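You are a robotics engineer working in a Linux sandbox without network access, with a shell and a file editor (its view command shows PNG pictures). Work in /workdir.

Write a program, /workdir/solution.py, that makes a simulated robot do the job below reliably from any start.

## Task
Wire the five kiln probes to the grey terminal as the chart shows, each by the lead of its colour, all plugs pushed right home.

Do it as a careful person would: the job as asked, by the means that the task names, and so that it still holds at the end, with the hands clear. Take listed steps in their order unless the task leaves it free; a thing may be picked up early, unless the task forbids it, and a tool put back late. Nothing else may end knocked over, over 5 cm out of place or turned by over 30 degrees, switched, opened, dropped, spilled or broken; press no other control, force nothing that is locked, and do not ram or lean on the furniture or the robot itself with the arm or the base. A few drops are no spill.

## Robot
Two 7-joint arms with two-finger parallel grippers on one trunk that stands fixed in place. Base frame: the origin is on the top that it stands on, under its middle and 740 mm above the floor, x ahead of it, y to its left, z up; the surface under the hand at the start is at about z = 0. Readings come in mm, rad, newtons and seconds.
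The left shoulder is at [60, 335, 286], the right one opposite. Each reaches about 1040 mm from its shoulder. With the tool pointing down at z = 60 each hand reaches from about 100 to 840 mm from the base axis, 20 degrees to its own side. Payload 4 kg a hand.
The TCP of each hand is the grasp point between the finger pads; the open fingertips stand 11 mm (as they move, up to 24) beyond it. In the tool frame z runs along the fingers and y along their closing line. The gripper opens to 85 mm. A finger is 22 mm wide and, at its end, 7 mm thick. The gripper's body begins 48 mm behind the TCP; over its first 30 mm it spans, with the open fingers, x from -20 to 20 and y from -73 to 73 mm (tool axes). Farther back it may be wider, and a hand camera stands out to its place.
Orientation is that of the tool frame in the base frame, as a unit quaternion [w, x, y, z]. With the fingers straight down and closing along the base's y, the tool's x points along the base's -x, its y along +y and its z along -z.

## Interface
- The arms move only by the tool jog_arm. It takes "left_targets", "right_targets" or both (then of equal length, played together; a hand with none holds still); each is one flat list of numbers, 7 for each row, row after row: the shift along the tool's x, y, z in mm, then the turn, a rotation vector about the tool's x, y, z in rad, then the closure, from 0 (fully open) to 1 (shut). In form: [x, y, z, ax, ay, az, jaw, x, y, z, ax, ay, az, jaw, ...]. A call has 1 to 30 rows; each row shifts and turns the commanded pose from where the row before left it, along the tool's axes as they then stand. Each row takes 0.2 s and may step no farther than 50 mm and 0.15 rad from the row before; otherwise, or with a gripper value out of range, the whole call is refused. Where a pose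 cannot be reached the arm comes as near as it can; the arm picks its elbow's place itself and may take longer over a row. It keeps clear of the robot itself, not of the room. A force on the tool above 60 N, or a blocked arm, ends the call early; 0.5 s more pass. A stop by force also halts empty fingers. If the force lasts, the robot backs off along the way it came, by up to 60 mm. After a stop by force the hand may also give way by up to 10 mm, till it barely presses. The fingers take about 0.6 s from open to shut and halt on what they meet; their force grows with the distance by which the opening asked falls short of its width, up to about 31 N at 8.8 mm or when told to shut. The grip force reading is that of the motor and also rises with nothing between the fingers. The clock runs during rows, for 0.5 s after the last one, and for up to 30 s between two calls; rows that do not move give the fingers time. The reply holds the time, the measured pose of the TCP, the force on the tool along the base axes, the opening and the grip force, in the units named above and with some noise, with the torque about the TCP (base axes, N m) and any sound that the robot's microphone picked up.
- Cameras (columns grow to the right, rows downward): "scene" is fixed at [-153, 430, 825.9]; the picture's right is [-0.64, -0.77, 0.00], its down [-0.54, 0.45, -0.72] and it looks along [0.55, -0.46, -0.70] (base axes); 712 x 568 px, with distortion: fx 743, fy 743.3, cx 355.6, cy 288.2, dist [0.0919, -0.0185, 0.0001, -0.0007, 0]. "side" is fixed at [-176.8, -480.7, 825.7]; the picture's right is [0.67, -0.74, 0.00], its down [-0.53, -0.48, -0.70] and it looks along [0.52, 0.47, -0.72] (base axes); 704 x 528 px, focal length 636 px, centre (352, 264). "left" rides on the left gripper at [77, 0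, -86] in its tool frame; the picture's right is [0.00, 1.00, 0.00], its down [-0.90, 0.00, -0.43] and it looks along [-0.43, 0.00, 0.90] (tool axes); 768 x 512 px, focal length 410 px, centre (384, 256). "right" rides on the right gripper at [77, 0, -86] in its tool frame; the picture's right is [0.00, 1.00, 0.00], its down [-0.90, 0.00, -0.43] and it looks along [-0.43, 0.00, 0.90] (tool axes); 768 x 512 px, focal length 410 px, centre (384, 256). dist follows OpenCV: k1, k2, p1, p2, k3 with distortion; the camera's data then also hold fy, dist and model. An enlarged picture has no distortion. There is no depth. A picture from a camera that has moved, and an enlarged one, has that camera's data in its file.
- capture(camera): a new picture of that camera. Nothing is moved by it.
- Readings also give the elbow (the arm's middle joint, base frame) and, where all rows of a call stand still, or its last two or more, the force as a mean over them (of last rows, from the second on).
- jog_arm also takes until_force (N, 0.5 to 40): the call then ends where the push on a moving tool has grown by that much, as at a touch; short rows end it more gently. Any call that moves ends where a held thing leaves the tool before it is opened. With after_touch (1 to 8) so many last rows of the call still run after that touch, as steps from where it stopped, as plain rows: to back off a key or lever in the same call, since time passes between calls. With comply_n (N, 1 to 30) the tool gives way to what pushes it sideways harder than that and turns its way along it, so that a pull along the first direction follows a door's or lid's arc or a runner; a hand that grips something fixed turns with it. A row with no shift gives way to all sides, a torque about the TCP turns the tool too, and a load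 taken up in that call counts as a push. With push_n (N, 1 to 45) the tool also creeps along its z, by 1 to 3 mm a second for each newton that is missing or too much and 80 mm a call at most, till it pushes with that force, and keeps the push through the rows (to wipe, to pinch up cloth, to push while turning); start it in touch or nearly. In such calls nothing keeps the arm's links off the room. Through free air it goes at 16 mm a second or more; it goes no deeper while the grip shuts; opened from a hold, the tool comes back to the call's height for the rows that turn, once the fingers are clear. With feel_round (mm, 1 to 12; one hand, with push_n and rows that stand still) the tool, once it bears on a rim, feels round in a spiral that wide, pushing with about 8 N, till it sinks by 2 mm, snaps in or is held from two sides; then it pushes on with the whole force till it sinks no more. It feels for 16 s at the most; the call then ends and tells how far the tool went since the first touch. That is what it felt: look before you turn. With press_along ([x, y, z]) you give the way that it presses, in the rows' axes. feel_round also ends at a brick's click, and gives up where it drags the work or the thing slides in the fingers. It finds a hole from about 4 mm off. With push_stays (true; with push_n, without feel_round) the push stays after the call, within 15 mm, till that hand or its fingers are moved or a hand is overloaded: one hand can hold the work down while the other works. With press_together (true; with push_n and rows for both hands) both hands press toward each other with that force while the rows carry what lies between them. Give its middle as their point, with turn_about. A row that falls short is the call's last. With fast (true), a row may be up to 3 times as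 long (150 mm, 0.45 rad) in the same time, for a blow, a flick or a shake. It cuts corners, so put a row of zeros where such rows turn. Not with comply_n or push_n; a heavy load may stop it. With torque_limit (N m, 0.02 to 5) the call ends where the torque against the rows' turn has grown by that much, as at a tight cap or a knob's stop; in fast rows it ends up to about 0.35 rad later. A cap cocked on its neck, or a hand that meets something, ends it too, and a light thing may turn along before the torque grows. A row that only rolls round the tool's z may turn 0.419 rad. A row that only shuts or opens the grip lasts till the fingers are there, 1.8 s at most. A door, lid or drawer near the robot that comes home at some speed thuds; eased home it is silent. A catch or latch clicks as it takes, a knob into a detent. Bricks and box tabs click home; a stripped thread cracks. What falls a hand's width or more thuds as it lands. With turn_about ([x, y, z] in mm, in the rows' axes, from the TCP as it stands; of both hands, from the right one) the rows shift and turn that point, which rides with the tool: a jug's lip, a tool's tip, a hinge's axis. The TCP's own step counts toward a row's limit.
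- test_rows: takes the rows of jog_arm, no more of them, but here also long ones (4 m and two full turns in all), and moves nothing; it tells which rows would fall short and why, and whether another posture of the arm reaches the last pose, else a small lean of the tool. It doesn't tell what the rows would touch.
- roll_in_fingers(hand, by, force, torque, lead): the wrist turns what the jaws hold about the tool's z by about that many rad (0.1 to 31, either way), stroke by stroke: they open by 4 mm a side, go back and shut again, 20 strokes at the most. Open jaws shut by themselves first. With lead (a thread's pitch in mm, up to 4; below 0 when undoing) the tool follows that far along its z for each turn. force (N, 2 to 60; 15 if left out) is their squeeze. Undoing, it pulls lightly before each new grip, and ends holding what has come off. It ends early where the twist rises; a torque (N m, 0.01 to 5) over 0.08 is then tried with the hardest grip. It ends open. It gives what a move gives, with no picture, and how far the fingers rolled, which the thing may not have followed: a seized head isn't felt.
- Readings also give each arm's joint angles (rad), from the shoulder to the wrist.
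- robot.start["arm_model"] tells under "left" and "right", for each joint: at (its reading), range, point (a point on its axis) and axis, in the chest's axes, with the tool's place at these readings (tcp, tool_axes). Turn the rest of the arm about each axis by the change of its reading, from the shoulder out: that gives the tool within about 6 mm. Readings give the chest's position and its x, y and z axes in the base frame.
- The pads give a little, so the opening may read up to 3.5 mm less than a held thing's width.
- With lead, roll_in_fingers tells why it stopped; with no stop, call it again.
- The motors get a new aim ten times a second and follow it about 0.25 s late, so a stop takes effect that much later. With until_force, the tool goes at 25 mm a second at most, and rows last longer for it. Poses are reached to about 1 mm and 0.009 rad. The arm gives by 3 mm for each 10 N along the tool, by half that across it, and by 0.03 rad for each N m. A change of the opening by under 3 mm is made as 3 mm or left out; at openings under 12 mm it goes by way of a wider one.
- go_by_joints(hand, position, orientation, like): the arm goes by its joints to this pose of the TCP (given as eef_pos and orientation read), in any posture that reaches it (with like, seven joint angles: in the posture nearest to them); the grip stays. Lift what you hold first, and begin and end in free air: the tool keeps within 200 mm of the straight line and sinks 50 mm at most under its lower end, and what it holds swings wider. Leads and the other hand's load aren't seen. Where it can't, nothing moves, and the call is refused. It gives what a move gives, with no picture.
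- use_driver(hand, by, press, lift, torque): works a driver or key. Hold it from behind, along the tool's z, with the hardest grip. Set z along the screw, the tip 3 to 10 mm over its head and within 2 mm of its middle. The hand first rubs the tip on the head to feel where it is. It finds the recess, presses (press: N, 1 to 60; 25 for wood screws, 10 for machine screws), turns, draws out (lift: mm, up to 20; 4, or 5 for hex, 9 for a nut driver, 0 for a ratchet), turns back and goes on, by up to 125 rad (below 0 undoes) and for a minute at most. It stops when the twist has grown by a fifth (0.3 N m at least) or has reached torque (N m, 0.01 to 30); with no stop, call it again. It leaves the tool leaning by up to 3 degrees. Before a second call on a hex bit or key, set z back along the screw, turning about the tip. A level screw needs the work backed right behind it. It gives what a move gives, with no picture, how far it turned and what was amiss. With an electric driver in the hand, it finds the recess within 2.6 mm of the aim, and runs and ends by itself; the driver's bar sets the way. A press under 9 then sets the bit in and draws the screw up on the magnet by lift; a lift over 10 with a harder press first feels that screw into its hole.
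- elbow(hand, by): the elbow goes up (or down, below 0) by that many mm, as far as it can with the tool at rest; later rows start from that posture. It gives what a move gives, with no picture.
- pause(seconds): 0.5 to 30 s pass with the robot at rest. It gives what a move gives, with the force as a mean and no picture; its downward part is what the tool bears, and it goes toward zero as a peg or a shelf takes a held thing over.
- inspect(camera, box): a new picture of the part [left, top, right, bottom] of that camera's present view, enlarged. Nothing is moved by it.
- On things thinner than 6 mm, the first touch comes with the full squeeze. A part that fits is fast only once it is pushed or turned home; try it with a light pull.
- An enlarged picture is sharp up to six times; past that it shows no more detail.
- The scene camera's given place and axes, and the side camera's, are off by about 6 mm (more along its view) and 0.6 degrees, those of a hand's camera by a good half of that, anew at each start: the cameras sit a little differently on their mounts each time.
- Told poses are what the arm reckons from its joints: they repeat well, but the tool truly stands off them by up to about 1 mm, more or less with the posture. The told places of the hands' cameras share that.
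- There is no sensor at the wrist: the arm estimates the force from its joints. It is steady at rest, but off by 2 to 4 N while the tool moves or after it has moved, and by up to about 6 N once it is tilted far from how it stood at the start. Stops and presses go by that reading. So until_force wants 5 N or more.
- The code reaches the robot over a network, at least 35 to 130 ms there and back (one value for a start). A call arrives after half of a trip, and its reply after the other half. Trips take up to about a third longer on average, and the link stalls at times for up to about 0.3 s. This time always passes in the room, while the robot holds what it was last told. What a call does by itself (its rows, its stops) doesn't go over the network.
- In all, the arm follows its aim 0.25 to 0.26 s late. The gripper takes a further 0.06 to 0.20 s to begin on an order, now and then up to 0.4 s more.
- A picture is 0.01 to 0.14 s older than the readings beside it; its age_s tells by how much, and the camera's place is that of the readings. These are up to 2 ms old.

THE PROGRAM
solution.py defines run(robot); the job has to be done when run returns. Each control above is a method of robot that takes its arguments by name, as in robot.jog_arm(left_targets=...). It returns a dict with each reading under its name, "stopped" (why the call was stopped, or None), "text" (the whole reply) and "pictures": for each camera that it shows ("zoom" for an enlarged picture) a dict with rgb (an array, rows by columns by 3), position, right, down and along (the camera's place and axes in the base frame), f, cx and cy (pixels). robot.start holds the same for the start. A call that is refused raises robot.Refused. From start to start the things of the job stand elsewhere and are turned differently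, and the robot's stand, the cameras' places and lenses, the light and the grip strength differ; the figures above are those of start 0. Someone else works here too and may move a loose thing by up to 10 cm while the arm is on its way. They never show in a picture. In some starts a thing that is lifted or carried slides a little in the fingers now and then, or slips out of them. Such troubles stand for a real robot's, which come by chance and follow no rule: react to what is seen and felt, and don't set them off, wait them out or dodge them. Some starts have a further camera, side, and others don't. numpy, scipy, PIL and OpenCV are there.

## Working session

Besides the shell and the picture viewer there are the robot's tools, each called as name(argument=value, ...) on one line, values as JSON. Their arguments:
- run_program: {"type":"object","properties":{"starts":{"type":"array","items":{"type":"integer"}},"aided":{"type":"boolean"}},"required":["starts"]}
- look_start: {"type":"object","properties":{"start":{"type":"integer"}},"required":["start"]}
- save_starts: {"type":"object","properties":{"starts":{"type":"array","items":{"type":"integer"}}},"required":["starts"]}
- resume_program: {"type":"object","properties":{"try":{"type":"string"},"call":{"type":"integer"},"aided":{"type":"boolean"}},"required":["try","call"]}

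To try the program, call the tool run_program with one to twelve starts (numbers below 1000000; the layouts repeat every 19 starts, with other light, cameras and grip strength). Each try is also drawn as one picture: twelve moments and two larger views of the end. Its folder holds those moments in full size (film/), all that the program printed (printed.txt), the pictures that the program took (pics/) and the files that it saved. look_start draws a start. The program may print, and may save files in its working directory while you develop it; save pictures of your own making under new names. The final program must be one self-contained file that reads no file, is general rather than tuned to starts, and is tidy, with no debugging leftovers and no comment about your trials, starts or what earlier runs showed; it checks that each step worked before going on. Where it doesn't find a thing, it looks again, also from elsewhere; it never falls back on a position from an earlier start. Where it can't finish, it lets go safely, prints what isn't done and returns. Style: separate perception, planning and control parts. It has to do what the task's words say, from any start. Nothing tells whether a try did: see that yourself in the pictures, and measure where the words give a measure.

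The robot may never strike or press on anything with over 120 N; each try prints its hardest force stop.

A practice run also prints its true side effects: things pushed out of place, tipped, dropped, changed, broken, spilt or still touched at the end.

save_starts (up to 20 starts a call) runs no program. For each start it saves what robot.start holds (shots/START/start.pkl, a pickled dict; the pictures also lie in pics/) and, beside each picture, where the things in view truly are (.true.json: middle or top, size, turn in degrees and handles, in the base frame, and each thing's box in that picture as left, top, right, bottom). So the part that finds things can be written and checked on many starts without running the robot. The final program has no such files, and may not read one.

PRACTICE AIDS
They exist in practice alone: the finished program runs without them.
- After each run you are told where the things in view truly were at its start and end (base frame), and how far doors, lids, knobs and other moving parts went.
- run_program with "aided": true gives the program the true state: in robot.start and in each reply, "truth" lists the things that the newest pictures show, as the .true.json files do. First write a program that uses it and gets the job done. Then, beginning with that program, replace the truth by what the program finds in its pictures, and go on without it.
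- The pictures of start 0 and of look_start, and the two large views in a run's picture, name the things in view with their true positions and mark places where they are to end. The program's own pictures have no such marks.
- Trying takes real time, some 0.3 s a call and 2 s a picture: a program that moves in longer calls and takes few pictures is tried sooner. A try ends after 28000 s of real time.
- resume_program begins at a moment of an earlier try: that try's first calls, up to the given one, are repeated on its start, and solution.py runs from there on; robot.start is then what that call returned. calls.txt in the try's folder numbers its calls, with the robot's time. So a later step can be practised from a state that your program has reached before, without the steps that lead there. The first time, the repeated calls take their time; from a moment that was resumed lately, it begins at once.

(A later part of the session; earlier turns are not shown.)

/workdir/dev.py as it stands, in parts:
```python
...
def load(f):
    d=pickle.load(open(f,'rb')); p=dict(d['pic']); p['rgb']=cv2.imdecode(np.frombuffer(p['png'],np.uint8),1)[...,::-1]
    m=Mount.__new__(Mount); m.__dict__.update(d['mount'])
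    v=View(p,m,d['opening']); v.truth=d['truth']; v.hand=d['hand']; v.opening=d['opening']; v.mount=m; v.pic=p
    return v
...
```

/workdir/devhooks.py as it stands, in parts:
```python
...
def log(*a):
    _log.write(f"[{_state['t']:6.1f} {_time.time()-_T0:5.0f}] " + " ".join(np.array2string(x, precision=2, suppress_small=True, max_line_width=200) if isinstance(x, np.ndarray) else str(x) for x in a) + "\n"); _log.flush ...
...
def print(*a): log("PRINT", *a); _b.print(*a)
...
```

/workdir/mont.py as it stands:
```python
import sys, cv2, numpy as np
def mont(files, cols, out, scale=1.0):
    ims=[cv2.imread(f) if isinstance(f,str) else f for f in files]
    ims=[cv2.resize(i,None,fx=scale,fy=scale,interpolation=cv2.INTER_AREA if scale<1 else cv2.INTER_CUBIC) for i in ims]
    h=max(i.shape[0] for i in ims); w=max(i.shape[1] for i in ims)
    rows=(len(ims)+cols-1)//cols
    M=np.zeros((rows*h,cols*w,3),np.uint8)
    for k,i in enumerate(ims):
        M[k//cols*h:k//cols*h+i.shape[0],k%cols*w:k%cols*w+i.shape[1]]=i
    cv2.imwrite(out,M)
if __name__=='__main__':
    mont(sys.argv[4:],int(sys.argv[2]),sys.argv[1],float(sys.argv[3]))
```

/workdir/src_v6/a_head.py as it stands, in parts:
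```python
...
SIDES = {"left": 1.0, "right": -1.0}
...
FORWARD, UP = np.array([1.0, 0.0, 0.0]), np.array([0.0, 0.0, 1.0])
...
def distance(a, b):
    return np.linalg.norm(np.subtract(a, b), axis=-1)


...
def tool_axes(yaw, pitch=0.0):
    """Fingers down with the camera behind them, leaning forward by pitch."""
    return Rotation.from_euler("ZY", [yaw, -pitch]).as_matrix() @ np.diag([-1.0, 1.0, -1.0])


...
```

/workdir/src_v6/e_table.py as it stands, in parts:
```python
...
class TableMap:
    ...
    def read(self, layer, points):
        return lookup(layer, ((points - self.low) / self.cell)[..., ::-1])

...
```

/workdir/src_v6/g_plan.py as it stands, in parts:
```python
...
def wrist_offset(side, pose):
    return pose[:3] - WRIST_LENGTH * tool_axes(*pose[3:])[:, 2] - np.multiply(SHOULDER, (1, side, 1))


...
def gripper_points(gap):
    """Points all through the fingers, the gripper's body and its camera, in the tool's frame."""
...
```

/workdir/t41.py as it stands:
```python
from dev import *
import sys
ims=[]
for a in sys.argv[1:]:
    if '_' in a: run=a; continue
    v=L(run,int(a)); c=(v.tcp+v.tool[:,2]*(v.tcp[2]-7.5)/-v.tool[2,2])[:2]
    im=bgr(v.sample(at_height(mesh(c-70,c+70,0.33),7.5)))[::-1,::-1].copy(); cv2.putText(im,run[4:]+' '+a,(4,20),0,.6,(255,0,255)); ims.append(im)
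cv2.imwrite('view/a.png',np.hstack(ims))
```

View /workdir/runs/027_start259/film.png

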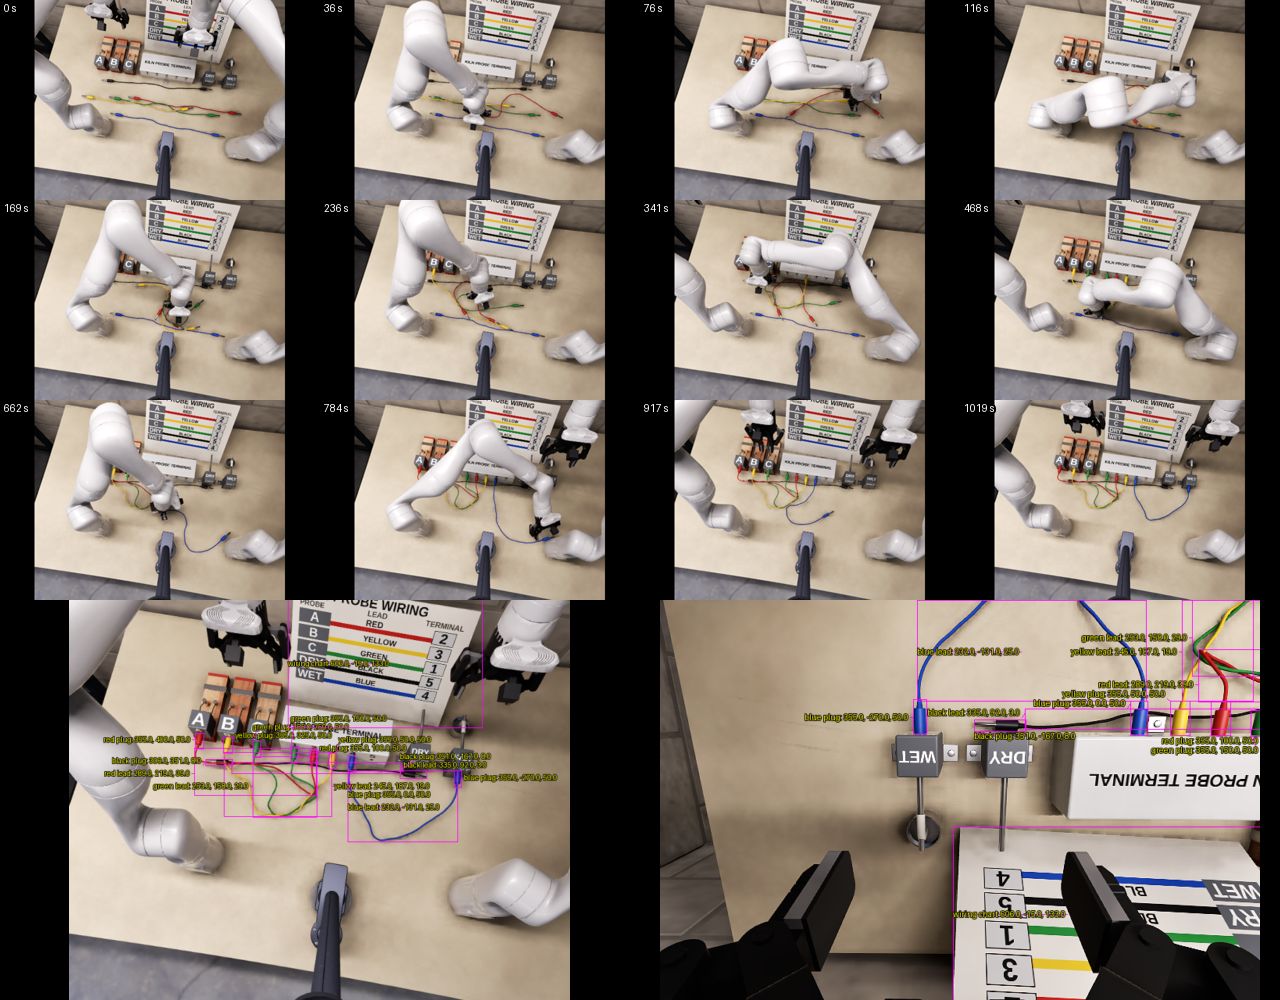

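```bash
cd /workdir && for r in 259 240 278; do echo == $r; grep "STEP\|CLOSE\|PRINT\|ROW" runs/027_start$r/log.txt | head -14 | cut -c16-330; done; python3 t41.py 027_start259 15 26 027_start240 15 027_start278 15
```

```text
== 259
ROW 360.20454545454544 [('red', 359.6, 400.4), ('yellow', 359.7, 325.3), ('green', 359.8, 250.0), ('blue', 361.1, -268.8), ('black', 361.6, -163.5), ('red', 360.2, 99.4), ('yellow', 360.2, 49.2), ('green', 359.9, 149.8), ('blue', 362.0, 3.0), ('black', 361.8, -47.5)]
STEP left red ends at [239. 210.] yaw 88 turn -90 pitch -20 aside 0 -> None cost 0.35 risk 0.00 p011 | seen red(238,-323,-87;0.9) red(239,210,88;0.9) yellow(222,-83,-71;1.0) yellow(203,445,87;0.9) green(208,-222,-84;0.9) green(218,304,86;0.9) blue(111,-248,-93;1.0) blue(134,279,87;0.9) black(344,-166,-87;0.9) blac
CLOSE [234.44 204.32] yaw 88 score 0.96 TRUE red plug [234.0, 199.0, 7.0] rel [  3.1   4.1 131.8] tilt 90
STEP left black ends at [308. 363.] yaw 93 turn -90 pitch 0 aside -5 -> None cost 0.06 risk 0.00 p014 | seen red(149,94,110;1.0) red(226,-333,-125;0.9) yellow(241,-86,-86;1.0) yellow(219,442,88;0.9) green(211,-226,-85;0.9) green(221,305,90;0.8) blue(111,-248,-93;1.0) blue(134,279,87;0.9) black(344,-166,-86;0.9) bl
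CLOSE none p015 yellow(219,441,88;0.5) black(306,362,94;1.0)
STEP right black ends at [306. 362.] yaw 94 turn 90 pitch -20 aside 0 -> None cost 0.94 risk 0.00 p017 | seen red(149,93,111;1.0) red(225,-333,-125;0.9) yellow(242,-86,-86;1.0) yellow(219,442,88;0.9) green(211,-226,-85;0.9) green(222,305,88;0.7) blue(111,-248,-93;1.0) blue(134,279,86;0.9) black(306,362,94;1.0) bla
PRINT The black plug needs another try: the arm didn't get there.
STEP left yellow pin at [242. -85.] yaw -87 turn 180 pitch 0 aside 0 -> None cost 1.01 risk 0.00 p019 | seen red(149,94,110;1.0) red(226,-333,-125;0.9) yellow(242,-85,-87;1.0) yellow(219,442,87;0.9) green(211,-226,-86;0.9) green(221,305,90;0.8) blue(111,-248,-93;1.0) blue(134,279,87;0.9) black(306,362,94;1.0) blac
CLOSE [237.83 -87.62] yaw -87 score 0.99 TRUE yellow plug [237.0, -84.0, 8.0] rel [-17.7   4.2 120.3] tilt 90
STEP right red ends at [ 243. -346.] yaw -125 turn 90 pitch -20 aside 0 -> None cost 1.09 risk 0.00 p022 | seen red(170,118,141;0.9) red(243,-346,-125;0.9) yellow(158,-113,-71;1.0) yellow(199,347,106;1.0) green(222,304,98;0.9) green(211,-228,-86;0.9) blue(111,-248,-94;1.0) blue(133,279,90;0.9) black(342,-168,-86;0
CLOSE [ 243.48 -348.3 ] yaw -125 score 0.99 TRUE red plug [244.0, -344.0, 8.0] rel [ -0.2 -11.1 130.5] tilt 90
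STEP left black ends at [ 342. -168.] yaw -91 turn -90 pitch -20 aside 0 -> None cost 1.10 risk 0.00 p025 | seen red(143,-36,-123;0.9) red(164,110,161;0.9) yellow(199,347,105;1.0) yellow(128,-132,-85;1.0) green(223,304,98;0.9) green(212,-228,-85;0.9) blue(111,-248,-94;1.0) blue(134,279,86;0.9) black(342,-168,-91;0
CLOSE [ 341.59 -170.54] yaw -89 score 0.98 TRUE black plug [340.0, -162.0, 7.0] rel [ -3.5   6.8 131.8] tilt 90
PRINT The black plug needs another try: it slipped out of the fingers.
== 240
ROW 358.2663043478261 [('red', 357.8, 400.5), ('yellow', 357.8, 325.4), ('green', 358.1, 250.4), ('blue', 362.1, -270.8), ('black', 362.2, -165.2), ('red', 358.2, 100.2), ('yellow', 358.3, 50.3), ('green', 358.2, 150.1), ('blue', 361.7, 0.7), ('black', 361.8, -49.5)]
STEP left black ends at [304. 363.] yaw 94 turn -90 pitch -20 aside 5 -> None cost 0.24 risk 0.00 p011 | seen red(239,-326,-90;1.0) red(237,206,90;0.9) yellow(224,-81,-71;1.0) yellow(199,447,88;0.9) green(205,-222,-84;0.9) green(216,305,87;0.9) blue(112,-252,-93;1.0) blue(131,280,87;1.0) black(339,-167,-86;0.9) bl
CLOSE none p012 green(216,303,86;0.6) black(306,362,94;1.0)
STEP right red ends at [ 238. -326.] yaw -90 turn 90 pitch -20 aside 0 -> None cost 0.33 risk 0.00 p014 | seen red(238,-326,-90;1.0) red(237,206,90;1.0) yellow(224,-81,-72;1.0) yellow(200,447,88;0.9) green(206,-222,-83;0.9) green(216,305,87;0.9) blue(112,-251,-93;1.0) blue(131,280,87;1.0) black(306,362,94;1.0) bla
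CLOSE [ 236.01 -325.64] yaw -90 score 0.99 TRUE red plug [234.0, -320.0, 7.0] rel [  4.9  -7.9 132.9] tilt 90
STEP right black ends at [304. 363.] yaw 94 turn 90 pitch -20 aside -5 -> None cost 1.04 risk 0.00 p017 | seen red(112,-80,-121;1.0) red(239,292,124;0.9) yellow(222,-81,-73;1.0) yellow(199,447,87;0.9) green(217,306,86;0.9) green(208,-222,-84;0.9) blue(112,-251,-93;1.0) blue(131,280,87;1.0) black(339,-166,-86;0.9) 
PRINT The black plug needs another try: the arm didn't get there.
STEP left black ends at [305. 363.] yaw 94 turn -90 pitch -20 aside 5 -> None cost 0.69 risk 0.00 p019 | seen red(112,-81,-121;0.9) red(239,292,123;0.9) yellow(222,-81,-73;1.0) yellow(199,447,87;0.9) green(218,306,86;0.9) green(208,-222,-84;0.9) blue(112,-252,-93;1.0) blue(131,280,87;1.0) black(340,-166,-85;0.9) b
CLOSE none p020 red(240,290,123;1.0) green(217,304,87;0.7) black(306,362,94;1.0)
STEP left black ends at [ 339. -167.] yaw -89 turn 90 pitch 0 aside -5 -> None cost 1.01 risk 0.00 p022 | seen red(112,-81,-121;0.9) red(239,292,124;0.9) yellow(222,-82,-73;1.0) yellow(199,447,86;0.9) green(217,306,86;0.9) green(208,-222,-84;0.9) blue(112,-251,-93;1.0) blue(131,280,87;1.0) black(306,362,94;1.0) bl
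CLOSE none p023 
STEP right red barrel at [239. 292.] yaw 124 turn 180 pitch 0 aside 0 -> None cost 1.06 risk 0.00 p025 | seen red(112,-80,-121;0.9) red(239,292,124;0.9) yellow(222,-81,-72;1.0) yellow(199,447,88;0.9) green(217,306,86;0.9) green(213,-219,-85;0.9) blue(112,-251,-93;1.0) blue(131,280,87;1.0) black(306,362,94;1.0)
CLOSE [240.99 290.25] yaw 124 score 1.00 TRUE red plug [243.0, 287.0, 7.0] rel [ 13.7   0.8 123.3] tilt 90
STEP left black ends at [ 340. -167.] yaw -86 turn -90 pitch -20 aside 0 -> None cost 2.02 risk 0.00 p028 | seen red(109,-77,-153;1.0) red(149,79,147;1.0) yellow(221,-83,-74;1.0) yellow(198,447,88;1.0) green(217,306,87;0.9) green(213,-220,-84;0.9) blue(113,-251,-91;1.0) blue(132,280,87;1.0) black(340,-167,-86;0.9)
== 278
ROW 360.24561403508767 [('red', 359.8, 401.2), ('yellow', 360.2, 325.8), ('green', 360.3, 250.5), ('blue', 358.2, -270.7), ('black', 359.2, -165.2), ('red', 361.1, 100.0), ('yellow', 361.2, 50.0), ('green', 360.8, 150.2), ('blue', 360.5, 0.9), ('black', 360.1, -49.5)]
STEP left black ends at [308. 365.] yaw 94 turn -90 pitch 0 aside -5 -> None cost 0.06 risk 0.00 p011 | seen red(237,206,87;1.0) red(233,-327,-88;0.9) yellow(221,-81,-73;1.0) yellow(203,447,88;0.9) green(206,-220,-84;0.9) green(219,306,87;0.9) blue(106,-251,-93;1.0) blue(134,280,89;0.9) black(341,-168,-85;0.9) bla
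CLOSE none p012 black(307,362,95;1.0)
STEP left red ends at [237. 205.] yaw 89 turn -90 pitch -20 aside 0 -> None cost 0.35 risk 0.00 p014 | seen red(233,-326,-90;1.0) red(237,205,89;0.9) yellow(221,-80,-72;1.0) yellow(203,447,86;0.9) green(206,-220,-86;0.9) green(219,306,86;0.9) blue(106,-251,-93;1.0) blue(134,281,90;0.9) black(307,362,95;1.0) black(
CLOSE [234.48 204.66] yaw 88 score 1.00 TRUE red plug [234.0, 199.0, 7.0] rel [  1.7   7.7 131.5] tilt 90
STEP left black ends at [308. 365.] yaw 94 turn -90 pitch 0 aside -5 -> None cost 0.51 risk 0.00 p017 | seen red(147,97,111;1.0) red(222,-337,-125;1.0) yellow(239,-90,-89;0.9) yellow(219,443,88;0.9) green(208,-224,-87;0.9) green(222,306,87;0.7) blue(106,-251,-93;1.0) blue(133,280,90;0.9) black(341,-168,-86;0.9) bl
CLOSE none p018 black(307,362,95;1.0)
STEP right black ends at [307. 362.] yaw 95 turn 90 pitch -20 aside 0 -> None cost 0.94 risk 0.00 p020 | seen red(146,98,110;1.0) red(222,-337,-125;1.0) yellow(239,-89,-87;0.9) yellow(220,443,87;0.9) green(208,-224,-88;0.9) green(224,306,86;0.7) blue(106,-251,-93;1.0) blue(135,280,87;0.9) black(307,362,95;1.0) bla
PRINT The black plug needs another try: the arm didn't get there.
STEP left yellow pin at [239. -89.] yaw -86 turn 180 pitch 0 aside 0 -> None cost 1.02 risk 0.00 p022 | seen red(147,97,111;1.0) red(222,-337,-125;1.0) yellow(239,-89,-86;0.9) yellow(220,443,87;0.9) green(208,-224,-87;0.9) green(224,306,87;0.7) blue(106,-251,-93;1.0) blue(134,280,90;0.9) black(307,362,95;1.0) blac
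CLOSE [236.86 -87.2 ] yaw -87 score 0.91 TRUE yellow plug [238.0, -85.0, 8.0] rel [-22.1   1.2 122.4] tilt 90
STEP left black ends at [308. 365.] yaw 94 turn -90 pitch 0 aside -5 -> None cost 0.96 risk 0.00 p025 | seen red(160,114,140;1.0) red(239,-350,-125;1.0) yellow(199,348,107;0.9) yellow(167,-90,-78;0.9) green(227,304,104;0.9) green(211,-226,-89;0.9) blue(106,-251,-93;1.0) blue(134,280,90;0.9) black(341,-168,-87;1.0)
CLOSE none p026 green(226,301,103;0.9) black(307,362,95;1.0)
STEP right red ends at [ 240. -349.] yaw -126 turn 90 pitch -20 aside 0 -> None cost 1.10 risk 0.00 p028 | seen red(161,113,140;1.0) red(240,-349,-126;1.0) yellow(199,348,107;0.9) yellow(168,-90,-77;0.9) green(227,303,104;0.9) green(210,-226,-90;0.9) blue(107,-251,-93;1.0) blue(133,280,90;0.9) black(307,362,95;1.0
```

View /workdir/view/a.png

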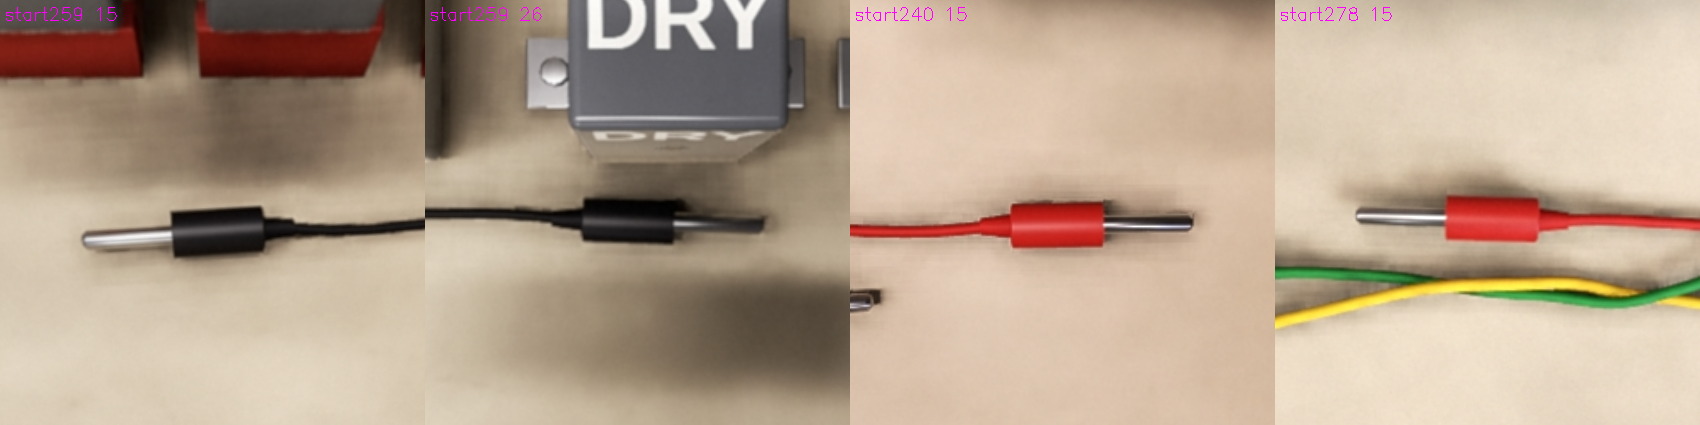

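```bash
cd /workdir && python3 - <<'E'
import pickle,numpy as np,glob
st=pickle.load(open(glob.glob('shots/*/start.pkl')[0],'rb')); print(np.array(st['arm_model']['left']['range']).round(2).tolist())
E
cat > t43.py <<'E'
from dev import *
import re
R=sorted(sum((glob.glob(f'runs/{p}_*/log.txt') for p in '013 014 015 016 018 019 024 027'.split()),[]))
C=Counter(); near=[]; cross=[]
for f in R:
    for blk in open(f).read().split('] STEP ')[1:]:
        h=blk.split('\n')[0]; w=h.split(); side=SIDES[w[0]]
        if 'CLOSE none' in blk: continue
        m=re.search(r'pitch (\S+) aside (\S+)',h); pr=re.search(r'another try: (.*)\.',blk)
        if w[2]!='barrel' or '-> None' in h:
            k=(w[2],abs(int(m[1])),abs(int(m[2]))); C[k,'n']+=1; C[k,pr[1][:14] if pr else 'ok']+=1
        best=(1e9,); bad=None
        for l in blk.split('\n'):
            g=re.search(r'jog '+w[0][0]+r' .*?\[(\S+), (\S+), (\S+)\] yaw (\S+) pitch (\S+) .* q \[([^]]*)\]',l)
            if not g: continue
            p=np.array(g.groups()[:5],float); p[3:]=np.radians(p[3:]); q=np.array(g[6].split(),float)
            A=tool_axes(*p[3:]); pts=np.vstack([gripper_points(24),np.arange(-310,-100,30.)[:,None]*UP])@A.T+p[:3]
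            d=distance(pts[:,:2],(60,-side*335)).min()
            met=f'{w[0]} hand out' in l and 'would meet' in l
            if met and bad is None: bad=(round(d),p[:3].tolist(),re.search('would meet the (.{9})',l)[1])
            best=min(best,(round(d),p[:3].tolist()))
            s=np.linalg.norm(wrist_offset(side,p))
            if s<262: near.append((round(s),round(p[2]),q[3],q[5]))
        if best[0]<170 or bad: cross.append((best,bad,f[5:17]))
for k in sorted({k for k,_ in C}): print(k,{b:n for (a,b),n in C.items() if a==k})
print(sorted(near)[:12])
for c in sorted(cross,key=lambda c:c[0][0]): print(c)
E
python3 t43.py | cut -c1-260; sed -n '/p026 capture/,/PRINT/p' runs/027_start259/log.txt | sed 's/q \[[^]]*\]//' | cut -c1-170
```

```text
[[-3.05, 3.05], [-2.2, 2.2], [-3.05, 3.05], [0.03, 2.53], [-3.05, 3.05], [-2.04, 2.04], [-3.05, 3.05]]
('barrel', 0, 0) {'n': 39, 'ok': 36, 'the hand was h': 2, 'there is no fr': 1}
('cable', 0, 0) {'n': 71, 'ok': 47, "the arm didn't": 3, 'the fingers mi': 19, 'the hand was h': 2}
('ends', 0, 0) {'n': 201, 'ok': 172, 'the fingers mi': 10, 'it slipped out': 17, 'there is no fr': 2}
('ends', 0, 5) {'n': 21, 'ok': 18, 'the fingers mi': 2, 'it slipped out': 1}
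('ends', 20, 0) {'n': 109, 'ok': 99, 'it slipped out': 6, 'the fingers mi': 1, 'the hand was h': 1, "the arm didn't": 2}
('ends', 20, 5) {'n': 10, 'ok': 8, "the arm didn't": 2}
('ends', 40, 0) {'n': 30, 'ok': 25, 'it slipped out': 3, 'there is no fr': 2}
('ends', 40, 5) {'n': 3, 'ok': 1, "the arm didn't": 1, 'there is no fr': 1}
('neck', 0, 0) {'n': 17, 'the hand was h': 2, 'there is no fr': 2, 'ok': 8, 'the fingers mi': 5}
('pin', 0, 0) {'n': 21, 'ok': 18, 'the fingers mi': 1, 'it slipped out': 1, "the arm didn't": 1}
[(234, 69, np.float64(2.53), np.float64(0.41)), (235, 69, np.float64(2.53), np.float64(0.52)), (237, 69, np.float64(2.53), np.float64(0.26)), (242, 71, np.float64(2.52), np.float64(0.29)), (247, 69, np.float64(2.52), np.float64(0.22)), (248, 68, np.float64(2.4
((36, [114.5, -274.4, 39.9]), (36, [114.5, -274.4, 39.9], "robot's b"), '027_start259')
((41, [143.9, 313.2, 128.9]), None, '018_start22/')
((49, [152.6, 217.1, 122.8]), (50, [152.7, 216.1, 120.8], 'other arm'), '016_start21/')
((52, [146.9, 295.1, 26.8]), None, '014_start117')
((52, [115.3, -255.1, 129.3]), None, '027_start278')
((53, [155.1, 217.7, 125.1]), (53, [155.1, 217.7, 125.1], 'other arm'), '016_start21/')
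((54, [188.2, -253.6, 34.8]), None, '013_start38/')
((54, [154.7, 304.2, 129.7]), None, '016_start22/')
((54, [186.6, 295.1, 128.3]), None, '027_start219')
((54, [157.0, -244.5, 125.9]), None, '027_start278')
((56, [93.6, 174.9, 23.9]), None, '013_start41/')
((56, [185.3, -253.4, 48.1]), None, '016_start19/')
((56, [185.9, -252.8, 137.4]), (56, [185.9, -252.8, 137.4], 'other arm'), '024_start216')
((56, [132.4, -188.5, 128.9]), None, '024_start221')
((56, [147.3, 290.2, 26.8]), None, '027_start212')
((56, [121.3, -218.2, 132.1]), (57, [122.3, -218.1, 195.4], 'other arm'), '027_start240')
((56, [66.9, -173.6, 130.4]), (56, [67.8, -173.4, 130.6], 'other arm'), '027_start259')
((59, [121.8, -251.9, 127.8]), None, '014_start126')
((60, [95.2, 172.2, 129.5]), None, '016_start32/')
((60, [154.1, -242.6, 40.3]), (61, [154.4, -242.3, 38.3], 'other arm'), '027_start278')
((61, [225.4, -316.9, 130.6]), None, '027_start219')
((65, [184.6, 273.8, 129.2]), None, '013_start50/')
((66, [221.0, -269.5, 48.2]), None, '019_start192')
((66, [142.7, 220.0, 128.4]), None, '024_start225')
((67, [221.3, -268.8, 48.9]), None, '013_start40/')
((67, [196.7, -306.6, 50.4]), None, '027_start278')
((67, [196.7, -320.5, 153.4]), (67, [196.7, -320.5, 153.4], 'other arm'), '027_start278')
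((67, [193.0, -319.5, 32.3]), None, '027_start278')
((70, [195.2, -312.3, 126.3]), None, '027_start278')
((75, [199.6, -300.9, 129.2]), None, '027_start278')
((77, [172.6, -246.5, 130.7]), None, '027_start278')
((78, [148.3, -204.3, 130.4]), None, '018_start22/')
((79, [160.2, -218.0, 45.1]), None, '014_start126')
((79, [153.8, 182.8, 128.8]), None, '019_start198')
((81, [200.5, 281.9, 34.5]), None, '013_start41/')
((81, [181.6, 247.8, 27.4]), None, '018_start22/')
((81, [198.8, -282.6, 124.6]), None, '027_start278')
((82, [168.9, 286.2, 128.6]), None, '016_start21/')
((83, [139.3, -161.8, 128.2]), None, '014_start127')
((83, [146.4, -201.8, 130.2]), None, '016_start22/')
((84, [102.7, 189.5, 45.5]), None, '016_start21/')
((86, [174.3, 284.8, 26.7]), None, '016_start21/')
((86, [146.3, -198.7, 130.6]), None, '027_start212')
((87, [149.0, -200.1, 129.0]), None, '014_start117')
((90, [147.8, -199.6, 34.3]), None, '013_start41/')
((91, [225.6, 352.0, 131.4]), None, '013_start50/')
((91, [149.7, 178.0, 130.3]), None, '016_start22/')
((92, [222.7, 221.8, 129.2]), None, '013_start63/')
((92, [208.9, -205.2, 34.4]), None, '018_start21/')
((96, [249.7, -268.3, 48.3]), None, '019_start191')
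((98, [225.0, -216.2, 32.6]), None, '013_start65/')
((98, [229.5, -250.5, 129.3]), None, '018_start27/')
((99, [164.1, -195.8, 129.1]), None, '027_start219')
((100, [198.9, -199.6, 131.4]), None, '018_start23/')
((101, [182.8, -209.0, 47.8]), None, '014_start118')
((104, [265.5, 328.4, 137.0]), (104, [265.5, 328.4, 137.0], 'other arm'), '027_start259')
((104, [263.6, 328.2, 140.7]), (104, [263.6, 328.2, 140.7], 'other arm'), '027_start278')
((105, [266.0, 328.9, 137.4]), (105, [266.0, 328.9, 137.4], 'other arm'), '013_start50/')
((109, [268.3, 324.8, 140.5]), (109, [268.4, 324.9, 139.8], 'other arm'), '027_start240')
((110, [178.4, 246.4, 129.7]), None, '018_start22/')
((112, [127.3, 125.3, 130.5]), None, '013_start50/')
((112, [249.8, 275.5, 130.3]), None, '027_start240')
((113, [240.5, -218.2, 129.6]), None, '014_start125')
((114, [250.7, 317.9, 130.8]), None, '013_start50/')
((115, [131.2, 154.4, 40.8]), None, '016_start19/')
((115, [86.8, -114.2, 26.5]), None, '027_start259')
((117, [206.2, -165.3, 130.0]), None, '016_start32/')
((120, [193.4, 151.1, 48.8]), None, '016_start27/')
((121, [149.4, -159.7, 33.7]), None, '018_start32/')
((121, [197.3, -242.4, 132.1]), None, '027_start259')
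((122, [140.7, 151.5, 129.5]), None, '013_start41/')
((122, [221.4, 171.7, 129.7]), None, '018_start22/')
((123, [209.5, -160.4, 288.8]), None, '016_start32/')
((123, [188.0, -228.4, 130.8]), None, '027_start259')
((123, [186.7, -227.0, 130.1]), None, '027_start259')
((124, [211.1, -160.8, 130.2]), None, '016_start32/')
((130, [289.3, 279.5, 126.5]), None, '019_start198')
((131, [281.6, 249.5, 129.9]), None, '013_start40/')
((131, [136.9, -120.6, 130.0]), None, '027_start278')
((132, [229.4, 167.6, 130.3]), None, '016_start21/')
((133, [212.4, -150.2, 129.9]), None, '016_start23/')
((133, [139.4, -109.5, 26.4]), None, '027_start222')
((134, [195.2, -137.7, 35.2]), None, '016_start32/')
((134, [166.2, 163.9, 130.4]), None, '027_start259')
((135, [161.9, 127.7, 24.3]), None, '013_start41/')
((137, [188.8, 130.2, 290.9]), None, '016_start22/')
((138, [217.9, -164.9, 131.2]), None, '024_start226')
((139, [302.5, 290.2, 288.7]), None, '016_start21/')
((139, [189.5, -128.8, 60.4]), None, '016_start32/')
((140, [291.3, 250.0, 69.0]), None, '013_start50/')
((140, [280.5, -226.0, 129.6]), None, '016_start27/')
((141, [187.7, 124.7, 130.0]), None, '013_start50/')
((143, [295.3, 250.3, 69.4]), None, '014_start126')
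((143, [141.6, 103.6, 129.8]), None, '016_start19/')
((143, [151.9, 101.6, 129.2]), None, '018_start22/')
((143, [294.4, 249.8, 69.4]), None, '027_start259')
((144, [212.2, -145.3, 129.1]), None, '027_start278')
((145, [245.0, 162.0, 45.3]), None, '024_start218')
((146, [202.5, -125.1, 130.3]), None, '014_start125')
((146, [171.8, 143.7, 129.6]), None, '024_start226')
((148, [240.0, 158.6, 130.1]), None, '014_start126')
((149, [197.5, 124.5, 129.5]), None, '013_start41/')
((151, [146.8, 120.8, 129.0]), None, '016_start32/')
((154, [217.0, 136.1, 129.3]), None, '013_start63/')
((154, [155.2, 103.4, 130.9]), None, '014_start126')
((154, [236.9, 141.5, 130.0]), None, '016_start21/')
((154, [252.2, 156.8, 32.9]), None, '016_start21/')
((154, [118.2, 81.3, 131.2]), None, '016_start22/')
((154, [142.5, 120.8, 129.8]), None, '027_start278')
((155, [192.1, -121.3, 34.6]), None, '018_start22/')
((156, [209.7, 158.9, 127.8]), None, '013_start50/')
((158, [215.5, -140.2, 35.5]), None, '016_start32/')
((159, [161.5, 123.5, 47.7]), None, '013_start65/')
((159, [294.1, 206.4, 128.5]), None, '016_start19/')
((159, [231.0, -165.9, 130.0]), None, '027_start212')
((160, [160.9, -87.5, 289.2]), None, '024_start221')
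((161, [202.9, -148.6, 47.9]), None, '013_start41/')
((161, [177.3, -101.1, 46.8]), None, '027_start278')
((162, [155.2, 120.2, 130.4]), None, '013_start41/')
((162, [203.2, 106.8, 130.2]), None, '016_start21/')
((162, [177.0, -100.4, 27.2]), None, '027_start259')
((163, [207.8, -140.0, 34.3]), None, '014_start117')
((163, [237.7, 130.3, 42.8]), None, '016_start21/')
((163, [240.1, -132.2, 30.0]), None, '016_start23/')
((163, [239.4, -132.4, 30.5]), None, '016_start27/')
((163, [223.9, -153.5, 44.4]), None, '019_start195')
((164, [238.5, 129.5, 33.4]), None, '016_start21/')
((164, [190.6, -101.9, 34.7]), None, '016_start32/')
((165, [240.3, -129.7, 59.7]), None, '016_start23/')
((165, [205.5, -137.3, 34.8]), None, '027_start212')
((165, [189.0, -94.8, 129.9]), None, '027_start240')
((166, [189.6, 98.7, 28.9]), None, '016_start22/')
((167, [201.5, 138.6, 129.9]), None, '013_start41/')
((167, [190.0, 130.9, 291.9]), None, '013_start41/')
((167, [195.4, 134.7, 129.9]), None, '014_start117')
((167, [216.6, -142.5, 129.5]), None, '018_start22/')
((168, [190.0, -129.7, 59.8]), None, '014_start127')
((169, [194.0, 129.6, 32.3]), None, '027_start212')
((237, [117.2, -36.2, 45.7]), (241, [104.9, -30.0, 31.8], "robot's b"), '015_start0/l')
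((258, [120.9, 15.7, 130.3]), (263, [105.4, 5.5, 30.8], "robot's b"), '016_start32/')
[ 115.5   163] #82 PIC p026 capture {'camera': 'left'}
[ 115.5   163] CLOSE [ 341.59 -170.54] yaw -89 score 0.98 TRUE black plug [340.0, -162.0, 7.0] rel [ -3.5   6.8 131.8] tilt 90
[ 117.6   165] #84   jog l 5  [327.9, -154.3, 46.0] yaw -179.3 pitch -19.8 F [0.4, -0.1, 2.6] op 42.4 0.1   
[ 119.5   167] #85   jog l 5 {'until_force': 6} [332.2, -156.4, 31.6] yaw -179.3 pitch -19.8 F [-0.6, 1.1, 2.2] op 42.4 0.1  stopped in row 5 (left hand): force  
[ 120.4   169] #86   jog l 1  [331.7, -156.7, 32.8] yaw -179.3 pitch -19.8 F [0.0, 0.4, 0.6] op 42.4 0.1   
[ 121.6   171] #87   jog l 1  [332.1, -156.6, 33.1] yaw -179.3 pitch -19.8 F [-0.7, 0.3, 0.8] op 30.0 41.2   
[ 123.0   176] #88   jog l 5  [332.3, -155.3, 118.6] yaw -179.3 pitch -19.8 F [-0.5, -0.7, 0.9] op 0.0 24.0  stopped in row 5 (left hand): the held thing left the tool;  
[ 123.0   176] PRINT The black plug needs another try: it slipped out of the fingers.
```

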